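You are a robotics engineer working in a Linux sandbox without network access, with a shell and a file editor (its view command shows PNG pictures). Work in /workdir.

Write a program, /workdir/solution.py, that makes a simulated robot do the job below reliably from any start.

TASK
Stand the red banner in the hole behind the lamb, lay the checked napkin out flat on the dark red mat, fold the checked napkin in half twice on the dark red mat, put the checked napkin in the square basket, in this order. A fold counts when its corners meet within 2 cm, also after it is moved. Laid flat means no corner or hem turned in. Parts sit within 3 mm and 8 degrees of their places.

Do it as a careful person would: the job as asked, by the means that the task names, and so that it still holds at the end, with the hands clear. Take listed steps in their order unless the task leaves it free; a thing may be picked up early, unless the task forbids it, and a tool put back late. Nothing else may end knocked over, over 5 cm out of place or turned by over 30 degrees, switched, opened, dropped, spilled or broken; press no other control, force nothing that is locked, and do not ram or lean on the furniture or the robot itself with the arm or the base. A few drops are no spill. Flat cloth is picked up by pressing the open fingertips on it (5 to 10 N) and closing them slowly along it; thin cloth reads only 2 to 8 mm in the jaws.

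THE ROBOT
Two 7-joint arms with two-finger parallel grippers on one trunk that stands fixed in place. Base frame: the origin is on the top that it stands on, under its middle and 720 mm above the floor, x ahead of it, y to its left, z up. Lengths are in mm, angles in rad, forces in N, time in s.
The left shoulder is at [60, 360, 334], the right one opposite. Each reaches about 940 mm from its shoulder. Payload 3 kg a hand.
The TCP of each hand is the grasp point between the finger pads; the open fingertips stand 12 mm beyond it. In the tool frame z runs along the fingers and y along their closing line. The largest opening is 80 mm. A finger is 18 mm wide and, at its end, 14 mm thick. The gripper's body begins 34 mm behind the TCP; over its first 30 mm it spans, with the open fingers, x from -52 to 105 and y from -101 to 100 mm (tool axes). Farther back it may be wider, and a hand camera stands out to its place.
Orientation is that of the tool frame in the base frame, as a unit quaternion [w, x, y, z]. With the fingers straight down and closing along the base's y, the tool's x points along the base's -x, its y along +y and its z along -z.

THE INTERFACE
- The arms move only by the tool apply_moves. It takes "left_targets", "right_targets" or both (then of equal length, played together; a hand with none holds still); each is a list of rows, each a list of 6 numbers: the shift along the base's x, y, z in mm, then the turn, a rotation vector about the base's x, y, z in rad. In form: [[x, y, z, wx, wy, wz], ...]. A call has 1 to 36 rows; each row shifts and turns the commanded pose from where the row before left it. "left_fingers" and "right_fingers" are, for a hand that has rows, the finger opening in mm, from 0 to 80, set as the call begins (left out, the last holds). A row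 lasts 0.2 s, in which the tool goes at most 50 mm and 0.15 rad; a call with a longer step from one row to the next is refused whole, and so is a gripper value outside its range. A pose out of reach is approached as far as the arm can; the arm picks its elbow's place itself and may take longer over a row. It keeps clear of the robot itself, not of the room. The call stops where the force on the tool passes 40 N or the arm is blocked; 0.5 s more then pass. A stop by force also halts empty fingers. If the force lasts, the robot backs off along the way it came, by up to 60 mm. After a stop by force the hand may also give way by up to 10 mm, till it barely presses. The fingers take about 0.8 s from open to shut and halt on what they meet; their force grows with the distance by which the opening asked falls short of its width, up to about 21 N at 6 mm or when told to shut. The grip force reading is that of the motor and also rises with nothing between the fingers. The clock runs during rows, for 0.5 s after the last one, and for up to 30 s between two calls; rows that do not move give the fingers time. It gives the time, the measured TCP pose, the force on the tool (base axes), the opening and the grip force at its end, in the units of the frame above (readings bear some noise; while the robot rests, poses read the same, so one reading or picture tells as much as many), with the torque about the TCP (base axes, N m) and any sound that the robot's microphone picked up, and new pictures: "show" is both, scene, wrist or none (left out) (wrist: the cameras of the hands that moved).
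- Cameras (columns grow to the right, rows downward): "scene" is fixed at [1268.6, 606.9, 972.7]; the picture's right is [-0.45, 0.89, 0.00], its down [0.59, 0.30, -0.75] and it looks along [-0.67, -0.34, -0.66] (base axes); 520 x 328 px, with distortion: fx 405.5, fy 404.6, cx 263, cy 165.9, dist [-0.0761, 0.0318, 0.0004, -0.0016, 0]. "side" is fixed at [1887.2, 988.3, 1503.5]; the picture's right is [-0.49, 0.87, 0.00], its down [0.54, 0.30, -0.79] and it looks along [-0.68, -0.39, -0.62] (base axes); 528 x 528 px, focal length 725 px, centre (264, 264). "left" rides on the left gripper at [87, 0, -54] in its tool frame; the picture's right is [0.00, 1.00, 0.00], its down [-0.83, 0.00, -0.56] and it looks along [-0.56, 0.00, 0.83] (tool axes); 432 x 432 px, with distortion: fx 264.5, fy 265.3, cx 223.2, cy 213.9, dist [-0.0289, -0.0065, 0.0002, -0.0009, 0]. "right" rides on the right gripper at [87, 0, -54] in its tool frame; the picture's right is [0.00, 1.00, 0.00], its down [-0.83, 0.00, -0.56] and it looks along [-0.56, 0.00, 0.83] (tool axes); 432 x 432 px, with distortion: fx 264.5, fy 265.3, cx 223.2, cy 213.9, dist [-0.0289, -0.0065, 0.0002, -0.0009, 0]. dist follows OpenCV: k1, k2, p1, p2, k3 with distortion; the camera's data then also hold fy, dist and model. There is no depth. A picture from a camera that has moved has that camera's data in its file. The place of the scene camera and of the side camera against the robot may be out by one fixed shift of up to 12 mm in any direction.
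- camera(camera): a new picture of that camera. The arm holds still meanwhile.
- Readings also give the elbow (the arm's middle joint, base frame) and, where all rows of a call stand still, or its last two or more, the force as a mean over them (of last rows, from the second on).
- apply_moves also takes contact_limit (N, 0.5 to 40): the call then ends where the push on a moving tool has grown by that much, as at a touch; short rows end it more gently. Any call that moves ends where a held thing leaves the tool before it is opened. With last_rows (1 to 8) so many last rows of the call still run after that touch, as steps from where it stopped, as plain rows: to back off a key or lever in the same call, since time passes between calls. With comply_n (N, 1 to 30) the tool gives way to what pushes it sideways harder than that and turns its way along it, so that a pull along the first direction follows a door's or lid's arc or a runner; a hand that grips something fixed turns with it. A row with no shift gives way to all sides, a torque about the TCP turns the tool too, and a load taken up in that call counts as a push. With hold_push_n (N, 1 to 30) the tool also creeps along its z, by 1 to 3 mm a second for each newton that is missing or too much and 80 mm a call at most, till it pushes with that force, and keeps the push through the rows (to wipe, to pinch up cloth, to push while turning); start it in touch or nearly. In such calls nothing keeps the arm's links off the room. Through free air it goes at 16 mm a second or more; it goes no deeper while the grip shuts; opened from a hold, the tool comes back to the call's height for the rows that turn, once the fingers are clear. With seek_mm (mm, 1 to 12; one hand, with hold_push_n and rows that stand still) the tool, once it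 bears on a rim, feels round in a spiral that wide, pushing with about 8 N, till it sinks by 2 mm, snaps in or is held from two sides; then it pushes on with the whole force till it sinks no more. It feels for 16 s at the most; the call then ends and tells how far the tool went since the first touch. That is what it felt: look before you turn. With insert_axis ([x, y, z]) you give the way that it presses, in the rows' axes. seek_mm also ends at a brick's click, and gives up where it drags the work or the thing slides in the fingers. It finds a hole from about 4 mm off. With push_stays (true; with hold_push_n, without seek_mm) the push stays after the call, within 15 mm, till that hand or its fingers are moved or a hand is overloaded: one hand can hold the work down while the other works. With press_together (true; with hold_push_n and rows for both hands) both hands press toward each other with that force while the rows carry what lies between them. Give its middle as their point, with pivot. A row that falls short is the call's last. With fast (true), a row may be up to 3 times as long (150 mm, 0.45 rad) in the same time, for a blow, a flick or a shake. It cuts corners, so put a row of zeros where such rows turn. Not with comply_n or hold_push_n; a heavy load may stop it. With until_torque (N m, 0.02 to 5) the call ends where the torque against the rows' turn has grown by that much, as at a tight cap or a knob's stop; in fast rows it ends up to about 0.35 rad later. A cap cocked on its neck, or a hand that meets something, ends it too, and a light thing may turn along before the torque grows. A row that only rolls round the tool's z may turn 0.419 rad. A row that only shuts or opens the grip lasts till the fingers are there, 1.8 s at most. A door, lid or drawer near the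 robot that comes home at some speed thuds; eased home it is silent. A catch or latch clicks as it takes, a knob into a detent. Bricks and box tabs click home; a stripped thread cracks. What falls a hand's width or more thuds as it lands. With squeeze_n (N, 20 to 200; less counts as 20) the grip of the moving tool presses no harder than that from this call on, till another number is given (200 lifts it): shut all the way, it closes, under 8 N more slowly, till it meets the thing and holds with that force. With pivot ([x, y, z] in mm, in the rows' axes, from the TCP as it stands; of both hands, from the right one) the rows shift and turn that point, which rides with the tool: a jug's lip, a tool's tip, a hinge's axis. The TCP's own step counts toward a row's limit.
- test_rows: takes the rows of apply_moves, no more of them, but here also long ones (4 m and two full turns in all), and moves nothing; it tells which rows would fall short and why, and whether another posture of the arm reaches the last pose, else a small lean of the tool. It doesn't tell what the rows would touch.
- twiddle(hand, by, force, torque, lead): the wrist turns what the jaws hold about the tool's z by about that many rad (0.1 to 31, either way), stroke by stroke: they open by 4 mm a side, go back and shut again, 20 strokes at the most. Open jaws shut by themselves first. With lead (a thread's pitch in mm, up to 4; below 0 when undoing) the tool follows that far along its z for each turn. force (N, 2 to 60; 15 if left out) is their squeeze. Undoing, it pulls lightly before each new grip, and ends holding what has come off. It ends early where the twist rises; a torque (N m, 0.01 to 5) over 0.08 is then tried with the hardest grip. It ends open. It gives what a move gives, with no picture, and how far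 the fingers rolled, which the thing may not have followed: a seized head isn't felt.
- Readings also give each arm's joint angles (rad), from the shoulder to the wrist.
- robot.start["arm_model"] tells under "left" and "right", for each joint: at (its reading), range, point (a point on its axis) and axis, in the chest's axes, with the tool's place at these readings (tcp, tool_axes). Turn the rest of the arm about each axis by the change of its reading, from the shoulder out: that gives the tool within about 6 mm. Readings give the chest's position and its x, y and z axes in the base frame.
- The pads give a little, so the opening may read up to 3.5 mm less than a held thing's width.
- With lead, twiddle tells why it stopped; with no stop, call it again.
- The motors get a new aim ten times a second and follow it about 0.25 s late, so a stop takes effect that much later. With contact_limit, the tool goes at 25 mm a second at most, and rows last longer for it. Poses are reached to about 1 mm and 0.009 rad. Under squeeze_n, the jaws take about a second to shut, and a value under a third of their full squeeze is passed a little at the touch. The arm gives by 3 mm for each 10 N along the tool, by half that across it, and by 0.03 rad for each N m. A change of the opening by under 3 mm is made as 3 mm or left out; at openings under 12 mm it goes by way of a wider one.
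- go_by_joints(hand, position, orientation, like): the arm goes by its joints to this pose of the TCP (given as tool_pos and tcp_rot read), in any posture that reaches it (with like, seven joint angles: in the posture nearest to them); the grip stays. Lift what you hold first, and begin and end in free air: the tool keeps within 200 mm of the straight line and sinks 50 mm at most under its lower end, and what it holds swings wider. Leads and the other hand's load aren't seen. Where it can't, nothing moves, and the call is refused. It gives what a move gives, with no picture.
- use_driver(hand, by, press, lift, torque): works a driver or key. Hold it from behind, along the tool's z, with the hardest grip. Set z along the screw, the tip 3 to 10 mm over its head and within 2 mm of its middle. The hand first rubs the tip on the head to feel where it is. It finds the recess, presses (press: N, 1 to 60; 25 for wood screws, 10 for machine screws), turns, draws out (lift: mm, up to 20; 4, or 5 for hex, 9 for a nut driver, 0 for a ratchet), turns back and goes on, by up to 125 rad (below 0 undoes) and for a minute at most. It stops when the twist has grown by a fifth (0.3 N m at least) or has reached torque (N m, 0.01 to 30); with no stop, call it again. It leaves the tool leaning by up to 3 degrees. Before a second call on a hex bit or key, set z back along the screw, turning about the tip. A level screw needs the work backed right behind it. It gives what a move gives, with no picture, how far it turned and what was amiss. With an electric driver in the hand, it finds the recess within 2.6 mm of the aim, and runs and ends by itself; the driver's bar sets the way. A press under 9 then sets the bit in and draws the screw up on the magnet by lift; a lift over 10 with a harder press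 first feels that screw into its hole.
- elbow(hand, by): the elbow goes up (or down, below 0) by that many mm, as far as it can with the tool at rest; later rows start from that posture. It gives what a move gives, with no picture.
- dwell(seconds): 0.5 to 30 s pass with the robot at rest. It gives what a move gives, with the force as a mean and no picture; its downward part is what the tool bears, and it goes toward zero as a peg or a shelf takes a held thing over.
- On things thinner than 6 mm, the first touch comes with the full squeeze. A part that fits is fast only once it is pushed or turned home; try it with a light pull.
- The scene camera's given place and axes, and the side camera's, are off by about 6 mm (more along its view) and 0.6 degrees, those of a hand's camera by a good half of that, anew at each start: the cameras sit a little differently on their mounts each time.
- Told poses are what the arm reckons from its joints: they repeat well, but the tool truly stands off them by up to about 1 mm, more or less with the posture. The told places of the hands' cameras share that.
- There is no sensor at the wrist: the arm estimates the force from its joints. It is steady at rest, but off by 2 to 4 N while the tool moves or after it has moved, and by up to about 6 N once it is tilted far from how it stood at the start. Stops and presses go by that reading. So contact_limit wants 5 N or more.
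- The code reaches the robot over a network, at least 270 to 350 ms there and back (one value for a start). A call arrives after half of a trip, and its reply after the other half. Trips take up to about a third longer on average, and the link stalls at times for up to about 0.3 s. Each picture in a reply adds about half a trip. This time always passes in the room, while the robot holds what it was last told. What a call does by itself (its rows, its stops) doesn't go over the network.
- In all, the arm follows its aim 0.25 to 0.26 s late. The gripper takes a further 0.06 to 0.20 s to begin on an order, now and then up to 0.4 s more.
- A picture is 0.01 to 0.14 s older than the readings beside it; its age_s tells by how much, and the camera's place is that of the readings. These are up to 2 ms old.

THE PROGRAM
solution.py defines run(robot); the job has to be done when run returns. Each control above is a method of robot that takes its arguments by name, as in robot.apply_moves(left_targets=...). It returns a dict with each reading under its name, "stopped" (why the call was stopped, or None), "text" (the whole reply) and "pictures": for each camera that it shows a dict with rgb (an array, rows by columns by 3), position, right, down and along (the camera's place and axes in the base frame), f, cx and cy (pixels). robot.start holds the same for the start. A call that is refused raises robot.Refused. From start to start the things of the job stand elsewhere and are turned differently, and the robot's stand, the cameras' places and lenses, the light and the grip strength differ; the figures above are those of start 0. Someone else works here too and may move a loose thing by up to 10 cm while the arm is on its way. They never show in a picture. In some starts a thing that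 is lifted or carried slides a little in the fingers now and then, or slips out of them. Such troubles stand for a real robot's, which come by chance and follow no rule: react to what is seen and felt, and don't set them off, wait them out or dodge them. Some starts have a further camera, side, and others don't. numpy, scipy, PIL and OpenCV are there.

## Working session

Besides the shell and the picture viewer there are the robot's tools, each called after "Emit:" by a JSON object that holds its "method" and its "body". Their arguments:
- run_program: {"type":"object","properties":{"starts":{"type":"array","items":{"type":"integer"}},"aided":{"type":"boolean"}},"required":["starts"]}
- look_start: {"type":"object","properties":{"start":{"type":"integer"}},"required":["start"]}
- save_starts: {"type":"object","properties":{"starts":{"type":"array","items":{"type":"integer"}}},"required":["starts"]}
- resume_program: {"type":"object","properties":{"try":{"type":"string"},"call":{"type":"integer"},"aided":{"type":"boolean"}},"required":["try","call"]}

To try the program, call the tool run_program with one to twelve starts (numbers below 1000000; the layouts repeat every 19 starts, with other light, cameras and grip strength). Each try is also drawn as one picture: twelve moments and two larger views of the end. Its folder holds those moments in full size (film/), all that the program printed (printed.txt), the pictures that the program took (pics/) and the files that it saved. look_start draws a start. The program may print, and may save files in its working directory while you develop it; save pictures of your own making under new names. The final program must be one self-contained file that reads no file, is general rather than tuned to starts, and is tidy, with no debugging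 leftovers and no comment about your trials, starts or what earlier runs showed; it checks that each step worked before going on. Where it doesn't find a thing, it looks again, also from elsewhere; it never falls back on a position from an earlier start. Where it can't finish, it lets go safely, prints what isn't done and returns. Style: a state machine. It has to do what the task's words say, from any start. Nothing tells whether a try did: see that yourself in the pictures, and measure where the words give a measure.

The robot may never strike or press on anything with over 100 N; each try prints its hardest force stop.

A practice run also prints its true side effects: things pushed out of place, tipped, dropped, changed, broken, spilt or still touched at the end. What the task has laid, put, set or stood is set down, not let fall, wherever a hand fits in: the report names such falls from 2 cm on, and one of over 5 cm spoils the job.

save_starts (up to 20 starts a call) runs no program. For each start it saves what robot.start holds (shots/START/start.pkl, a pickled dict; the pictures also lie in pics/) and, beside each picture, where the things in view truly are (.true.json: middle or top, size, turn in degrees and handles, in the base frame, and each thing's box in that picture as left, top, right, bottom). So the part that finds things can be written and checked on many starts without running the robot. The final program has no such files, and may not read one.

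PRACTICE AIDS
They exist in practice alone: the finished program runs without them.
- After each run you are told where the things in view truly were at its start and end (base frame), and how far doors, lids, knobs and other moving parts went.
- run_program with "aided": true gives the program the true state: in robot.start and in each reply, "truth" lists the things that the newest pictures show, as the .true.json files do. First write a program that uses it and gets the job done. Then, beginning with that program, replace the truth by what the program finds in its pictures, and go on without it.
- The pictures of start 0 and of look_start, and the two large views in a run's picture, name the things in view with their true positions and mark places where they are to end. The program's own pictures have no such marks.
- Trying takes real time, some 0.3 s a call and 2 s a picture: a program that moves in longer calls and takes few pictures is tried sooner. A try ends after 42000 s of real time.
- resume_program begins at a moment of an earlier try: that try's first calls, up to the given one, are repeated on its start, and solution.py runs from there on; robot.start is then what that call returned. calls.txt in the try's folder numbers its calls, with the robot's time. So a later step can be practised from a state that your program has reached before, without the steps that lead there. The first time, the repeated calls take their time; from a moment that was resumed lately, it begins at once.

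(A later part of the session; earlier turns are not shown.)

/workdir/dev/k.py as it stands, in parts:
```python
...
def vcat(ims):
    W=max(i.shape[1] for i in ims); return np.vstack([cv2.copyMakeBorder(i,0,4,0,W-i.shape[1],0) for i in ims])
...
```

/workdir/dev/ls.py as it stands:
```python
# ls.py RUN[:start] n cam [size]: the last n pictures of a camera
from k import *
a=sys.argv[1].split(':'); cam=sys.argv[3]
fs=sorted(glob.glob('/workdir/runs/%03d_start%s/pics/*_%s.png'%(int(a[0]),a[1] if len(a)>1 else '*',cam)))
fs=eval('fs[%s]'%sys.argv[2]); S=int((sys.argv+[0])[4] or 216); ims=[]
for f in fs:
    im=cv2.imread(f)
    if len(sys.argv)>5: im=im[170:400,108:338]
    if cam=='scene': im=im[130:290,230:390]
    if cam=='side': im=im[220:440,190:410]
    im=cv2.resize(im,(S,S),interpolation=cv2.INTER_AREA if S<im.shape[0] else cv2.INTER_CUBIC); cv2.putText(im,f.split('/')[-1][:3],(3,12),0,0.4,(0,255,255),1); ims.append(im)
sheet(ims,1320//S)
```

Emit:
{"method": "resume_program", "body": {"try": "112_start213", "call": 153, "aided": true}}

```text
start 213: the program ran to its end; ended at 507 s after 12 calls; force stops 0; side effects: napkin basket was pushed out of place; picture: runs/114_start213/film.png
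truly, at the start (base frame, mm): plaster lamb middle [275.0, 246.0, 40.0], turned 169.0 degrees; easter banner middle [432.0, 209.0, 73.0], turned -103.0 degrees; checked napkin middle [599.0, 322.0, 11.0], its own corners [[504.0, 440.0, 1.0], [507.0, 224.0, 1.0], [690.0, 192.0, 1.0], [683.0, 427.0, 1.0]], 48% lying open; dark red mat top [438.0, -153.0, 4.0], turned -91.0 degrees; square basket top [361.0, 413.0, 5.0], turned -90.0 degrees; square basket middle [361.0, 413.0, 15.0], turned -90.0 degrees; dark red mat middle [438.0, -153.0, 2.0], turned -91.0 degrees; banner block middle [438.0, 236.0, 12.0], turned -103.0 degrees; dye bowl middle [290.0, 750.0, 80.0], turned 0.0 degrees; white egg middle [546.0, 742.0, 71.0], turned 0.0 degrees
truly, at the end (base frame, mm): plaster lamb middle [275.0, 246.0, 40.0], turned 169.0 degrees; easter banner middle [344.0, 227.0, 71.0], turned -23.0 degrees; checked napkin middle [552.0, 25.0, 14.0], its own corners [[462.0, 33.0, 10.0], [472.0, 41.0, 42.0], [468.0, 22.0, 40.0], [465.0, 29.0, 10.0]], 24% lying open; dark red mat top [438.0, -153.0, 4.0], turned -91.0 degrees; square basket top [607.0, 24.0, 9.0], turned -139.0 degrees; square basket middle [607.0, 24.0, 19.0], turned -139.0 degrees; dark red mat middle [438.0, -153.0, 2.0], turned -91.0 degrees; banner block middle [438.0, 236.0, 12.0], turned -103.0 degrees; small t-shirt middle [369.0, -584.0, 52.0], its own corners (two of the hem, then the upper outer ends) [[479.0, -559.0, 55.0], [476.0, -634.0, 49.0], [397.0, -651.0, 51.0], [400.0, -521.0, 52.0]], the middle of its top edge [480.0, -582.0, 51.0], 29% lying open; folded t-shirt middle [376.0, -582.0, 31.0], turned -89.0 degrees; folded t-shirt middle [387.0, -589.0, 10.0], turned -91.0 degrees
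start Q29  (4,-6,1)(3,-8,3)(25,-11,12) c0 from corner [ 30. -25.] 10.0 [ 1. -3. -2.]
-10 Q25  (0,-4,1)(-1,-9,10)(21,-8,13) c0 from corner [ 4. -5.] 10.0 [ 1. -3.  3.]
0 Q23  (0,-3,1)(0,-7,16)(16,-3,17) c0 from corner [ 4. -4.] 10.0 [ 2. -2.  2.]
10 Q32  (-1,-4,0)(6,-17,27)(17,-3,23) c0 from corner [ 5. -5.] 14.0 [ 3. -3.  1.]
20 Q38  (-4,-4,2)(-6,-22,31)(11,-3,31) c0 from corner [ 8. -4.] 10.0 [ 3. -1.  2.]
free Q34  (-1,-5,0)(-4,-12,30)(13,-1,32) c0 from corner [ 4. -2.] 10.0 [-1. -3.  1.]
s25=0.24/35 t=507 real 86
```

```bash
cd /workdir/dev; python3 ls.py 113 -4: left 300; cp ../tmp/m.png ../tmp/m1.png; python3 ls.py 114 -4: left 300; python3 -c "
from k import *
cv2.imwrite('../tmp/m.png',vcat([cv2.imread('../tmp/m1.png'),cv2.imread('../tmp/m.png')]))"
```

```text
(no output)
```

View /workdir/tmp/m.png

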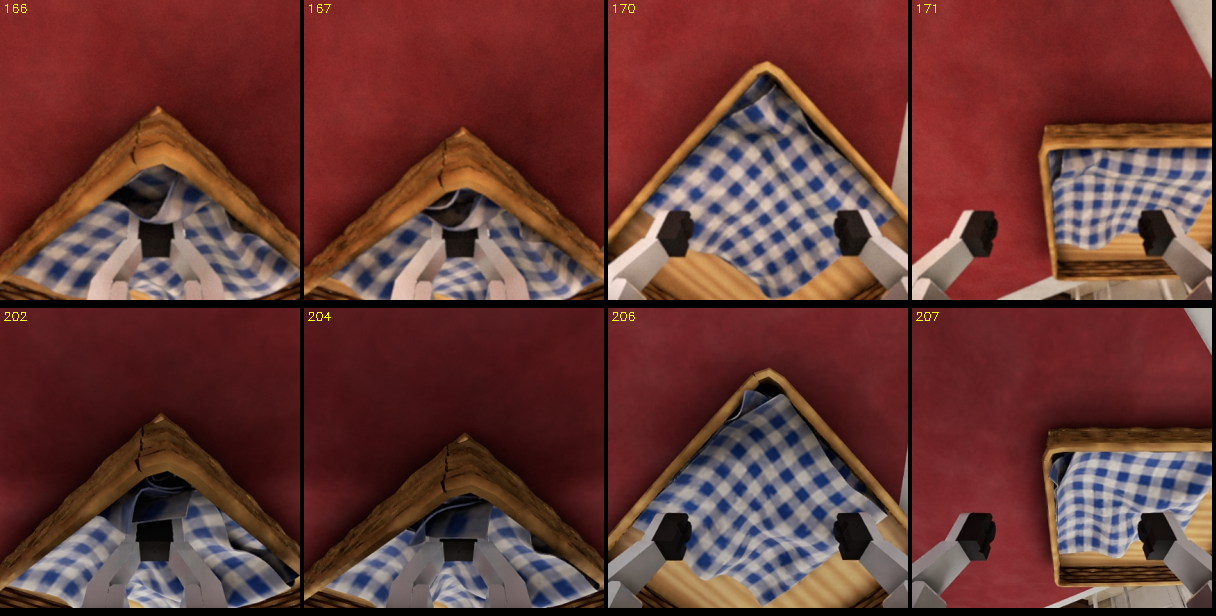

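```bash
cd /workdir; cp -r src tmp/src_114; wc -l src/*.py; cat src/a_core.py
```

```text
  265 src/a_core.py
  338 src/b_vision.py
  157 src/c_cloth.py
  562 src/d_job.py
 1322 total
"""Stand the banner behind the lamb, spread the napkin, fold it twice and put it in the basket.

A state machine: each state looks, acts, checks the outcome and names the next state.
All looking is done with the left hand's camera. Lengths are in mm, angles in degrees.
"""
from collections import Counter
from contextlib import suppress
from itertools import combinations, permutations

import cv2
import numpy as np
from scipy import ndimage
from scipy.spatial.transform import Rotation

LEFT, RIGHT = 'left', 'right'
BOTH = (LEFT, RIGHT)
UP = np.array([0.0, 0.0, 1.0])

# The robot
SHOULDER = {LEFT: np.array([60.0, 360.0]), RIGHT: np.array([60.0, -360.0])}
MIN_REACH, MAX_REACH = 300.0, 780.0       # from under the shoulder, with the fingers down
CAMERA_IN_TOOL = np.array([87.0, 0.0, -54.0])
CAMERA_TILT = 34.0                        # between the camera's view and the fingers
PADS_IN_TOOL = np.array([1.2, 0.0, 1.7])  # midway between the open pads' outlines
PADS_APART = 89.0
RIGHT_REST = np.array([480.0, -480.0, 300.0])
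RUNWAY, RUNWAY_START = 45.0, np.array([330.0, -240.0])   # the longest line that both hands reach side by side
TRAVEL_Z = 200.0                          # the fingers clear everything on the table

# The things
MAT_SIZE, MAT_TOP = (520.0, 600.0), 4.0
BASKET_SIDE, BASKET_WALL, BASKET_RIM, BASKET_FLOOR = 220.0, 7.0, 30.0, 5.0
HOLE_RADIUS, HOLE_TOP, HOLE_DEPTH = 4.6, 22.0, 17.0
POLE_RADIUS, POLE_LENGTH = 4.0, 131.0     # from the foot to the middle of the ball
BALL_RADIUS, BALL_HEIGHT = 5.0, 138.0
CROSS_OUT, CROSS_HEIGHT = 20.0, 111.0     # the flag's cross, out from under the ball
BLOCK_TOP, BLOCK_LEAN = 24.0, 3.5         # in its block the banner leans toward its flag
GRIP_BELOW_BALL, POLE_PITCH = 18.0, 20.0  # how the hand holds the pole
NAPKIN_SIDE, CLOTH = 300.0, 1.3


class Setback(Exception):
    """A step did not work as planned; the state machine decides how to go on."""


class Slipped(Setback):
    """The robot stopped because something left the fingers."""


# ---------------------------------------------------------------- geometry

def norm(v):
    return float(np.linalg.norm(v))


def unit(v):
    return np.asarray(v, float) / max(norm(v), 1e-9)


def at(p, z):
    """The point above or below p at height z."""
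    return np.array([p[0], p[1], z], float)


def heading(angle):
    return np.array([np.cos(np.radians(angle)), np.sin(np.radians(angle))])


def bearing(v):
    return float(np.degrees(np.arctan2(v[1], v[0])))


def nearest_turn(angle, near, period=360.0):
    return (angle - near + period / 2) % period - period / 2 + near


def angle_between(a, b):
    return float(np.degrees(np.arccos(np.clip(unit(a) @ unit(b), -1, 1))))


def resample(path, step):
    """Points along a path, a step apart."""
    run = np.r_[0, np.cumsum(np.linalg.norm(np.diff(path, axis=0), axis=1))]
    return np.stack([np.interp(np.arange(0, run[-1], step), run, c) for c in path.T], 1)


def turn_onto(a, b):
    """The smallest rotation that takes direction a to direction b."""
    axis = unit(np.cross(a, b))
    return Rotation.from_rotvec(axis * np.radians(angle_between(a, b))).as_matrix()


def tool(yaw=0.0, pitch=0.0, roll=0.0):
    """Fingers down and closing across the yaw's heading; pitch leans the wrist along it."""
    turn = Rotation.from_euler('ZYX', [yaw, pitch, roll], degrees=True).as_matrix()
    return turn @ np.diag([-1.0, 1.0, -1.0])


def easy_yaw(hand, place):
    """The middle of the yaws that a hand can take over a place."""
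    return bearing(place[:2] - SHOULDER[hand]) + (-45 if hand == LEFT else 45)


def reach(hand, place):
    return norm(place[:2] - SHOULDER[hand])


def within_reach(hand, place, least=MIN_REACH + 20, most=np.inf):
    """The nearest place that lies between those distances from a hand's shoulder."""
    return SHOULDER[hand] + np.clip(reach(hand, place), least, most) * unit(place[:2] - SHOULDER[hand])


def can_press(hand, place):
    """Close to its shoulder an arm does not press steadily."""
    return 460 < reach(hand, place) < MAX_REACH


# ---------------------------------------------------------------- arms

class Arms:
    """Moves the hands through absolute poses and keeps the latest readings."""

    MAX_ROWS, MAX_TURN = 36, 0.13

    def __init__(self, robot):
        self.robot = robot
        self.reply = robot.start
        self.aim = {}
        self.forget_aims(BOTH)

    def forget_aims(self, hands):
        self.aim.update({h: (self.position(h), self.rotation(h)) for h in hands})

    def position(self, hand):
        return np.array(self.reply[hand + '_tool_pos'], float)

    def rotation(self, hand):
        w, x, y, z = self.reply[hand + '_tcp_rot']
        return Rotation.from_quat([x, y, z, w]).as_matrix()

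    def opening(self, hand):
        return float(self.reply[hand + '_gripper_width'])

    def force(self, hand):
        return np.array(self.reply[hand + '_wrist_force'], float)

    def send(self, rows, fingers=None, **options):
        """One call of rows for each hand; raises Setback if it ends early."""
        for hand in rows:
            options[hand + '_targets'] = [[float(x) for x in row] for row in rows[hand]]
            if fingers is not None:
                options[hand + '_fingers'] = float(fingers)
        try:
            self.reply = self.robot.apply_moves(**options)
        except self.robot.Refused as refusal:
            self.forget_aims(rows)
            raise Setback(f'a move was refused: {refusal}') from None
        if self.reply['stopped']:
            self.forget_aims(rows)
            kind = Slipped if 'left the tool' in self.reply['stopped'] else Setback
            raise kind(self.reply['stopped'].split(';')[0])

    def follow(self, paths, step=45.0, fingers=None, picture=False, slack=12.0):
        """Lead each hand through its (position, rotation) waypoints; None keeps the last one.

        step is the length of a row: one number, or one for each waypoint.
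        """
        aim = {h: self.aim[h] for h in paths}
        rows = {h: [] for h in paths}
        legs = list(zip(*paths.values()))
        for leg, length in zip(legs, np.broadcast_to(step, len(legs))):
            change = {}
            for hand, (p, r) in zip(paths, leg):
                p0, r0 = aim[hand]
                aim[hand] = (p0 if p is None else np.array(p, float), r0 if r is None else r)
                turn = Rotation.from_matrix(aim[hand][1] @ r0.T).as_rotvec()
                change[hand] = np.r_[aim[hand][0] - p0, turn]
            need = max(max(norm(c[:3]) / length, norm(c[3:]) / self.MAX_TURN) for c in change.values())
            count = max(1, int(np.ceil(need)))
            for hand in paths:
                rows[hand] += [change[hand] / count] * count
        total = len(next(iter(rows.values())))
        for first in range(0, total, self.MAX_ROWS):
            last = first + self.MAX_ROWS
            options = {'show': 'wrist'} if picture and last >= total else {}
            self.send({h: r[first:last] for h, r in rows.items()}, None if first else fingers, **options)
        self.aim.update(aim)
        for hand, (p, r) in aim.items():
            askew = Rotation.from_matrix(r @ self.rotation(hand).T).magnitude()
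            if norm(p - self.position(hand)) > slack or askew > 0.1:
                self.forget_aims(paths)
                raise Setback(f'the {hand} hand fell short of its aim')

    def go(self, hand, position=None, rotation=None, **options):
        self.follow({hand: [(position, rotation)]}, **options)

    def shift(self, shifts, **options):
        self.follow({h: [(self.aim[h][0] + d, None)] for h, d in shifts.items()}, **options)

    def rise(self, hands, z, **options):
        """Bring those of the hands that are lower up to z."""
        low = [h for h in hands if self.aim[h][0][2] < z - 1]
        if low:
            self.follow({h: [(at(self.aim[h][0], np.clip(45, self.aim[h][0][2], z)), None),
                             (at(within_reach(h, self.aim[h][0]), z), None)] for h in low}, **options)

    def travel(self, hand, position, rotation, **options):
        """Go to a pose over the top of everything on the table, turning the way the wrist can."""
        poses = self.aim[hand], (position, rotation)
        here, there = (p if p[2] > TRAVEL_Z else at(within_reach(hand, p), TRAVEL_Z) for p, _ in poses)
        yaws = [nearest_turn(bearing(r[:, 1]) - 90, easy_yaw(hand, p)) for p, r in poses]
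        midway = [((here + there) / 2, tool(np.mean(yaws)))] if np.ptp(yaws) > 150 else []
        self.follow({hand: [(here, None), *midway, (there, rotation), (position, None), (None, None)]}, **options)

    def raise_elbow(self, hand):
        if abs(self.reply[hand + '_joint angles'][2]) > 0.6:
            with suppress(self.robot.Refused):
                self.reply = self.robot.elbow(hand=hand, by=200)

    def untwist(self, hand):
        """Bring an arm that has wound itself up back to the posture that it began in."""
        start, joints = self.robot.start, np.array(self.reply[hand + '_joint angles'])
        if abs(joints[2]) > 1.2 or abs(joints[6] + np.pi / 4) > 2.7:
            with suppress(Setback):
                self.rise([hand], 300)
            with suppress(self.robot.Refused):
                self.reply = self.robot.go_by_joints(
                    hand=hand, position=list(at(SHOULDER[hand] + (420, 0), 300)), orientation=[0, 0, 1, 0],
                    like=list(start[hand + '_joint angles']))
            self.forget_aims([hand])

    def set_fingers(self, hands, opening):
        self.send({h: [np.zeros(6)] for h in hands}, opening)

    def move_jaws(self, shifts, opening):
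        """Bring the fingers to an opening in steps while each hand shifts, so that one fingertip can stand still."""
        now = max(self.opening(h) for h in shifts)
        steps = max(1, int(abs(opening - now) / 11.5))
        for width in np.linspace(now, opening, steps + 1)[1:]:
            with suppress(Slipped):
                self.follow({h: [(self.aim[h][0] + d / steps, None), (None, None)] for h, d in shifts.items()},
                            fingers=width)


class Ridge:
    """Both hands, back to back, with a ridge of cloth between them; turn is the bearing from left to right."""

    def __init__(self, arms, length, turn, pitch):
        self.arms, self.length, self.turn, self.pitch = arms, length, turn, pitch

    def _follow(self, stages, **options):
        self.arms.follow({hand: [(at(middle - (self.length / 2 + 1) * heading(turn + back), z),
                                  tool(turn + back, self.pitch)) for middle, z, turn in stages]
                          for hand, back in zip(BOTH, (0, 180))}, **options)

    def lead(self, origin, facing, waypoints, **options):
        """Lead the ridge's middle through waypoints: how far from the origin toward facing, and how high."""
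        self._follow([(origin + ahead * heading(facing), z, self.turn) for ahead, z in waypoints], **options)

    def swing(self, place, z, turn, **options):
        """Carry the ridge to a place and turn it on the way, keeping its length."""
        middle = np.mean([self.arms.aim[hand][0][:2] for hand in BOTH], 0)
        stages = zip(np.linspace(middle, place, 5)[1:], np.linspace(self.turn, turn, 5)[1:])
        self.turn = turn
        self._follow([(point, z, turn) for point, turn in stages] + [(place, z, turn)] * 4, **options)
```

```bash
cd /workdir; sed -n 1,420p src/d_job.py
```

```text
# ---------------------------------------------------------------- the job

class Job:
    """The state machine. Each state is a method that returns the next state, or None at the end."""

    STEPS = ('stand the banner in the hole behind the lamb', 'lay the napkin out flat on the mat',
             'fold the napkin in half', 'fold the napkin in half again', 'put the napkin in the basket')
    VISITS = {'survey': 2, 'find_banner': 6, 'take_banner': 5, 'plant_banner': 5, 'inspect_napkin': 14, 'inspect_basket': 12}

    def __init__(self, robot):
        self.arms = Arms(robot)
        self.white = None
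        self.mount_error = np.zeros(3)
        self.mat = self.basket = self.home = self.hole = self.ball = self.flag = self.napkin = None
        self.trailing = 0.0
        self.steps_done = 0
        self.visits = Counter()
        self.history = ['start']

    def run(self, state=None):
        state, setbacks = state or self.survey, 0
        while state:
            name = state.__name__
            self.visits[name] += 1
            self.history.append(name)
            if self.visits[name] > self.VISITS.get(name, 5) or setbacks > 3:
                print(f'Giving up: {name} does not succeed.')
                break
            try:
                state, setbacks = state(), 0
            except Setback as setback:
                print(f'{name}: {setback}')
                self.let_go()
                setbacks += 1
                state = self.survey if name == 'survey' else self.inspect_basket if self.steps_done > 3 else self.inspect_napkin if self.steps_done else self.find_banner
        for step in self.STEPS[self.steps_done:]:
            print(f'Not done: {step}.')

    def let_go(self):
        """Set down what the hands hold and take them clear."""
        arms = self.arms
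        shut = [h for h in BOTH if arms.opening(h) < 15]
        with suppress(Setback):
            if self.steps_done and shut and all(self.mat.holds(arms.position(h)[:2]) for h in shut):
                arms.follow({h: [(at(arms.position(h), min(arms.position(h)[2], 45)), None)] for h in shut}, step=20)
        for opening, height in ((44, 90), (80, TRAVEL_Z)):
            with suppress(Setback):
                arms.set_fingers(BOTH, opening)
            with suppress(Setback):
                arms.rise(BOTH, height)
        for hand in BOTH:
            arms.untwist(hand)

    # ---- looking

    def view(self):
        return View(self.arms.reply, self.white, self.mount_error)

    def look_from(self, camera, yaw, pitch):
        rotation = tool(yaw, pitch)
        self.arms.travel(LEFT, camera - rotation @ CAMERA_IN_TOOL, rotation, fingers=80, picture=True)
        return self.view()

    def look_down(self, place, height, yaw=0.0, pitch=CAMERA_TILT):
        return self.look_from(at(place, height), yaw, pitch)

    def look_aslant(self, point, distance, yaw):
        tilt = np.radians(CAMERA_TILT)
        return self.look_from(point + distance * at(-np.sin(tilt) * heading(yaw), np.cos(tilt)), yaw, 0)

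    def search(self, what, find, first=None):
        """Look over the table from one place after another until find succeeds."""
        middle = -150.0 if self.mat is None else self.mat.centre[1]
        places = [(440, middle + 480), (540, middle + 380), (420, middle + 250), (420, middle + 60), (400, middle + 600)]
        for place in ([] if first is None else [within_reach(LEFT, first, 0, 520)]) + places:
            found = find(self.look_down(place, 520))
            if found is not None:
                return found
        raise Setback(f'{what} is not to be seen')

    def rest_right_arm(self):
        if norm(self.arms.aim[RIGHT][0] - RIGHT_REST) > 20:
            self.arms.travel(RIGHT, RIGHT_REST, tool())

    def survey(self):
        """Learn the light, the mat's place and how the camera sits on the hand."""
        self.rest_right_arm()
        self.white = np.ones(3)
        self.white = self.search('the table', table_colour)
        mat = find_mat(self.view()) or self.search('the mat', find_mat)
        place = np.array([mat.centre[0], mat.corners()[:, 1].max() - MAT_SIZE[1] / 2])
        for aside in (80, 20, -40):
            error = find_mount_error(self.look_down(place + (-20, aside), 220))
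            if error is not None:
                self.mount_error = self.mount_error + error
                break
        else:
            raise Setback('the finger pads do not show against the mat')
        for height in (520, 570):
            self.mat = find_mat(self.look_down(place + (0, 40), height))
            if self.mat and np.abs(self.mat.size - MAT_SIZE).max() < 40:
                return self.find_banner
            place = self.mat.centre if self.mat else place
        raise Setback('the mat does not show whole')

    # ---- the banner

    def outward(self, place):
        return bearing(place[:2] - SHOULDER[LEFT])

    def locate_hole(self, lamb):
        for turn, out in ((0, 50), (-40, 90), (30, 20)):
            yaw = self.outward(lamb)
            hole = find_hole(self.look_down(lamb[:2] + out * heading(yaw), 290, yaw + turn))
            if hole is not None:
                return hole
        raise Setback('the hole behind the lamb is not to be seen')

    def locate_upright_banner(self, place):
        """The ball and the flag's bearing of a banner that stands at about this place, or None."""
        views = []
        for turn in (20, -50, -90, 55):
            views.append(self.look_near(at(place, CROSS_HEIGHT), self.outward(place) + turn))
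            ball = find_ball(views, place)
            flag = None if ball is None else find_flag(views, ball)
            if flag is not None:
                return ball, flag
        return None

    def look_near(self, point, yaw):
        return self.look_from(point + at(-90 * heading(yaw), 180), yaw, 15)

    def find_banner(self):
        lamb = self.search('the lamb', find_lamb)
        block = find_block(self.view())
        if block is None:
            block = self.search("the banner's block", find_block)
        self.hole = self.locate_hole(lamb)
        found = self.locate_upright_banner(block)
        if found is None:
            raise Setback('the banner does not stand in its block')
        self.ball, self.flag = found
        return self.take_banner

    def take_banner(self):
        """Grip the pole just under its ball, the flag between the fingers, and draw it out."""
        arms = self.arms
        yaw = nearest_turn(self.flag, self.outward(self.ball) - 45, 180)
        axis = unit(at(np.tan(np.radians(BLOCK_LEAN)) * heading(self.flag), 1))
        rotation = turn_onto(UP, axis) @ tool(yaw, POLE_PITCH)
        arms.travel(LEFT, self.ball + 40 * axis, rotation, fingers=44, picture=True)
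        view = self.view()
        spots = yellow_spots(view, self.ball, self.ball[2], 6)
        if not spots:
            raise Setback('the banner is no longer where it was')
        ball = view.on_level(spots[0], self.ball[2])
        arms.follow({LEFT: [(ball - GRIP_BELOW_BALL * axis, None), (None, None)]}, step=15, picture=True)
        view = self.view()
        seen = find_held_ball(view)
        if seen is None or norm(seen - view.pixel(ball)) > 25:
            raise Setback('the banner is not between the fingers')
        arms.set_fingers([LEFT], 0)
        if not 5 < arms.opening(LEFT) < 12:
            raise Setback('the fingers did not close on the pole')
        arms.shift({LEFT: 60 * axis}, step=10)
        return self.plant_banner

    def plant_banner(self):
        """Bring the pole's foot over the hole by sight and lower it until it bears."""
        arms = self.arms
        rotation = tool(self.outward(self.hole), POLE_PITCH)
        hover = at(self.hole, HOLE_TOP + POLE_LENGTH - GRIP_BELOW_BALL + 42)
        arms.follow({LEFT: [(hover + 6 * UP, rotation), (hover, None), (None, None)]}, step=30, picture=True)
        for _ in range(6):
            view = self.view()
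            pole, hole = find_held_pole(view), find_hole(view)
            if pole is None or hole is None:
                raise Setback('the pole or the hole does not show')
            self.hole = hole
            foot, axis = pole
            if angle_between(axis, UP) > 3 or norm((hole - foot)[:2]) > 8:
                turn = turn_onto(axis, UP)
                arms.follow({LEFT: [(hole + 42 * UP + turn @ (view.tool_position - foot), turn @ view.tool_rotation),
                                    (None, None)]}, step=15, picture=True)
                continue
            arms.shift({LEFT: hole + 5 * UP - foot}, step=10)
            sunk = self.lower_until_touch(HOLE_DEPTH + 9) - 5
            if sunk > HOLE_DEPTH - 6:
                arms.shift({LEFT: 2 * UP})
                arms.set_fingers([LEFT], 44)
                arms.shift({LEFT: 60 * UP}, step=15)
                return self.check_banner
            arms.follow({LEFT: [(view.tool_position, None), (None, None)]}, step=10, picture=True)
        raise Setback('the pole does not go into the hole')

    def lower_until_touch(self, depth):
        """Lower the left hand slowly until it meets something; returns how far it went."""
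        top = self.arms.position(LEFT)[2]
        try:
            self.arms.send({LEFT: [[0, 0, -depth / 30, 0, 0, 0]] * 30}, contact_limit=7)
        except Setback:
            pass
        position, rotation = self.arms.aim[LEFT]
        self.arms.aim[LEFT] = (at(position, self.arms.position(LEFT)[2]), rotation)
        return top - self.arms.position(LEFT)[2]

    def check_banner(self):
        found = self.locate_upright_banner(self.hole)
        if found is None or angle_between(found[0] - self.hole + HOLE_DEPTH * UP, UP) > 8:
            raise Setback('the banner does not stand in the hole')
        self.ball = found[0]
        self.steps_done = 1
        return self.inspect_napkin

    # ---- the napkin

    def locate_napkin(self):
        def from_afar(view):
            return find_napkin(view, [self.mat], MAT_TOP, 440, 2)

        napkin = self.napkin
        for attempt in range(4):
            if napkin is None:
                napkin = self.search('the napkin', from_afar)
            place, size = (napkin.box.centre, norm(napkin.box.size)) if isinstance(napkin, Napkin) else napkin
            height = np.clip(0.9 * size + 60 * attempt, 290, 480)
            view = self.look_down(within_reach(LEFT, place - (25 * attempt, 0), 0, 660), height, 0, 18)
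            napkin = find_napkin(view, [self.mat, self.basket], MAT_TOP + CLOTH)
            if napkin and napkin.whole and norm(napkin.box.centre - place) < 90:
                return napkin
        raise Setback('the napkin does not show whole')

    def work_place(self):
        """Where on the mat both arms reach well."""
        x, y = self.mat.centre
        return np.array([np.clip(465, x - 75, x + 75), np.clip(-30, y - 110, y + 110)])

    def inspect_napkin(self):
        self.rest_right_arm()
        napkin = self.napkin = self.locate_napkin()
        self.steps_done, reached = 1, self.steps_done
        if not self.mat.holds(napkin.outline, 60):
            return self.shake_out_napkin if self.visits['fetch_napkin'] > 1 or self.basket else self.fetch_napkin
        last = self.history[-2]
        if last == 'spread_napkin' and napkin.share > 0.78 and napkin.side(self.trailing + 180).in_reach():
            return self.smooth_napkin
        if self.mat.holds(napkin.outline):
            if napkin.is_flat():
                self.steps_done = 2
                return self.fold_once
            if reached >= 2 and napkin.is_folded(1):
                self.steps_done = 3
                return self.fold_again
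            if reached >= 3 and napkin.is_folded(2):
                self.steps_done = 4
                return self.nip_corners
        if last == 'smooth_napkin' and napkin.share > 0.92 and napkin.bluntest_corner().blunt > 7:
            return self.stroke_corner
        if napkin.best_hem(self.trailing) and self.history[-6:].count('spread_napkin') < 3:
            return self.spread_napkin
        if napkin.diagonal() and self.history[-2:].count('open_napkin') == 0:
            return self.open_napkin
        return self.shake_out_napkin

    def press(self, poses, opening, level=MAT_TOP + CLOTH, depth=2.0):
        """Set the open fingertips on cloth whose top lies at that level; the arm gives by depth."""
        arms, paths, touch = self.arms, {}, {}
        for hand, (place, rotation) in poses.items():
            if norm(arms.aim[hand][0] - at(place, 50)) > 120:
                arms.travel(hand, at(place, TRAVEL_Z), rotation, fingers=opening)
                arms.raise_elbow(hand)
        arms.follow({h: [(at(place, level + 45), rotation)] * 3 for h, (place, rotation) in poses.items()}, fingers=opening)
        arms.forget_aims(poses)
        for hand, (place, rotation) in poses.items():
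            z = touch[hand] = level + 0.3 - min(rotation[2] @ (x, 0, 12) for x in (-9, 9))
            paths[hand] = [(at(place, z + above), rotation) for above in (8, 3, -depth, -depth)]
        try:
            arms.follow(paths, step=[16, 2.5, 0.8, 1])
        except Setback:
            if any(norm(arms.position(h) - at(poses[h][0], touch[h])) > 3 for h in poses):
                raise

    def pinch(self, poses, opening, level=MAT_TOP + CLOTH, depth=2.0):
        """Press the open fingertips on the cloth and shut them along it."""
        arms = self.arms
        self.press(poses, opening, level, depth)
        tremor = [[0.02 * (-1) ** i, 0, 0, 0, 0, 0] for i in range(6)]
        try:
            arms.send({h: tremor for h in poses}, 0)
        except Setback:
            arms.set_fingers(poses, 0)

    def check_holding(self, hands):
        for hand in hands:
            if self.arms.opening(hand) < 1.2:
                raise Setback(f'the {hand} hand holds no cloth')

    def pinch_ridge(self, grips, opening):
        """Pinch up a ridge between two grips and lift it a little; over a short ridge the wrists lean apart."""
        grips = deal(grips)
        across = grips[RIGHT][0] - grips[LEFT][0]
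        pitch = np.interp(norm(across), (120, 215, 280), (-23, -16, 0))
        self.pinch({hand: (place, tool(nearest_turn(bearing(closing) + 90, bearing(across) + turn, 180), pitch))
                    for turn, (hand, (place, closing)) in zip((0, 180), grips.items())}, opening)
        self.arms.rise(BOTH, 34, step=8)
        self.check_holding(BOTH)
        return Ridge(self.arms, norm(across), bearing(across), pitch)

    def ground(self, place):
        """The height of what the napkin lies on at a place."""
        if self.basket and self.basket.holds(place):
            return BASKET_FLOOR + MAT_TOP * self.mat.holds(self.basket.centre)
        return MAT_TOP * self.mat.holds(place, 20)

    def gather(self, place, rotation, opening=80):
        """Shut the left hand's fingers on a corner from both sides, which takes all its layers."""
        self.pinch({LEFT: (place, rotation)}, opening, self.ground(place), depth=PAR('gd',0.7) if can_press(LEFT, place) else -0.3)

    def fetch_napkin(self):
        """Draw the napkin over the mat by one corner, which opens the hems that trail."""
        arms, napkin = self.arms, self.napkin
        corner = napkin.corner_toward(heading(-45))
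        place = corner.point + 38 * corner.ahead + 20 * corner.behind
        level = self.ground(place) + CLOTH
        self.pinch({LEFT: (place, tool(nearest_turn(bearing(corner.ahead) - 90, -30, 180)))}, 50, level)
        arms.rise([LEFT], 50, step=10)
        self.check_holding([LEFT])
        y = self.mat.centre[1]
        arms.follow({LEFT: [((640, y + 200, 50), None), ((520, y + 20, 50), tool(-30)),
                            ((370, y - 90, 45), tool(-50)), ((380, y - 83, 22), None)]}, step=25)
        arms.set_fingers([LEFT], 30)
        self.napkin, self.trailing = (np.array([480, y + 50]), 450), 0
        return self.inspect_napkin

    def fingers_fit(self, corner):
        """Whether the open left hand can stand over a corner, clear of the basket's rim and the banner."""
        place = corner.point + 30 * corner.inward
        tips = [place + a * corner.inward + b * left_of(corner.inward) for a in (-12, 12) for b in (-54, 0, 54)]
        on_rim = self.basket and any(self.basket.holds(t, 6) for t in tips) and not self.basket.holds(tips, -10)
        return not on_rim and MIN_REACH + 20 < reach(LEFT, place) < MAX_REACH and norm(place - self.hole[:2]) > 150

    def shake_out_napkin(self):
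        """Let the napkin hang from one corner and lay it out lengthwise, which shows the opposite corner."""
        arms, napkin = self.arms, self.napkin
        corners = list(filter(self.fingers_fit, napkin.corners()))
        corners = corners or list(filter(self.fingers_fit, map(napkin.corner_toward, heading(np.arange(8) * 45).T)))
        if not corners:
            raise Setback('no corner of the napkin can be reached')
        corner = min(corners, key=lambda c: c.inward @ heading(self.trailing) - 2 * can_press(LEFT, c.point))
        self.trailing += 100
        place = corner.point + 34 * corner.inward
        yaw = nearest_turn(bearing(corner.inward), easy_yaw(LEFT, place), 180)
        if can_press(LEFT, place):
            self.pinch({LEFT: (place, tool(yaw))}, 40, self.ground(place) + CLOTH)
        else:
            self.gather(corner.point + 26 * corner.inward, tool(yaw))
        arms.rise([LEFT], 50, step=10)
        self.check_holding([LEFT])
        y = max(-230, self.mat.centre[1] - 170)
        arms.follow({LEFT: [(at(place, 430), None), ((620, max(place[1], y + 280), 430), tool(-60)),
                            ((660, y + 580, 430), None), (None, None)]}, step=25)
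        self.check_holding([LEFT])
        path = (660, 540, 380), (620, 300, 110), (570, 150, 45), (520, 0, 45), (523, 8, 24)
        arms.follow({LEFT: [((x, y + ahead, z), None) for x, ahead, z in path]}, step=25)
        arms.set_fingers([LEFT], 50)
        self.napkin, self.trailing = (np.array([560, y + 170]), 450), 80
        return self.inspect_napkin

    def open_napkin(self):
        """Hang the napkin from two opposite corners and lay it down as a triangle, which shows two hems."""
        ridge = self.pinch_ridge(self.napkin.diagonal(), 44)
        place = self.work_place()
        ridge.turn = -90
        self.lay_doubled(ridge, place - (70, 20), 0, 212)
        self.napkin, self.trailing = (place + (50, -20), 470), 180
        return self.inspect_napkin

    def spread_napkin(self):
        """Hang the napkin from the two corners of one hem and draw it out over the mat."""
        arms, hem = self.arms, self.napkin.best_hem(self.trailing)
        ridge = self.pinch_ridge(hem.corner_grips(), 47)
        ridge.turn, facing = (-90, 0) if nearest_turn(hem.facing - ridge.turn, 0) > 0 else (0, -90)
        place = self.work_place()
        ridge.lead(place, facing, [(-30, 200), (-170, 310), (-170, 310)], step=25)
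        self.check_holding(BOTH)
        ridge.lead(place, facing, [(-170, 270), (-125, 225), (45, 75), (108, 36), (98, 25), (100, 20), (100, 16), (112, 16)],
                   step=[20, 20, 20, 20, 4, 2, 0.8, 4])
        arms.move_jaws({h: at(38 * heading(facing), 0) for h in BOTH}, 66)
        arms.rise(BOTH, TRAVEL_Z, step=25)
        self.napkin, self.trailing = (place, 425), facing + 180
        return self.inspect_napkin

    def smooth_napkin(self):
        """Set a fingertip on each corner of the hem that was laid last, and draw the cloth taut."""
        facing = self.trailing + 180
        hem = self.napkin.side(facing)
        slack = [max(NAPKIN_SIDE - self.napkin.side(facing + turn).length, 0) for turn in (-90, 90)]
        strokes = [(length + PAR('so',10)) * heading(self.napkin.box.facing(facing)) + apart * hem.along
                   for length, apart in zip(slack, (-PAR('sa',6), PAR('sa',6)))]
        grips = deal([(*grip, stroke) for grip, stroke in zip(hem.corner_grips(PAR('sd',-12)), strokes)])
        across = bearing(grips[RIGHT][0] - grips[LEFT][0])
        self.press({hand: (grips[hand][0], tool(across + turn)) for hand, turn in zip(BOTH, (0, 180))}, 30)
        self.arms.shift({hand: at(grips[hand][2], 0) for hand in BOTH}, step=2)
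        self.arms.rise(BOTH, TRAVEL_Z, step=25)
        return self.inspect_napkin

    def stroke_corner(self):
        """Brush a corner that stands up or is turned in outward with the shut fingers."""
        corner = self.napkin.bluntest_corner()
        stroke = [at(corner.ideal + inset * corner.inward, z) for inset, z in ((55, 26), (50, 21), (10, 21), (10, 60))]
        self.arms.travel(RIGHT, at(stroke[0], 50), tool(90, -15), fingers=0)
        self.arms.follow({RIGHT: [(point, None) for point in stroke]}, step=4)
        return self.inspect_napkin

    def lay_doubled(self, ridge, start, facing, drop=150.0):
        """Lift a ridge till both halves hang free, and lay them down together from start on."""
        self.arms.rise(BOTH, drop + 20, step=18)
        ridge.swing(start, drop + 20, nearest_turn(facing + 90, ridge.turn, 180), step=20)
```

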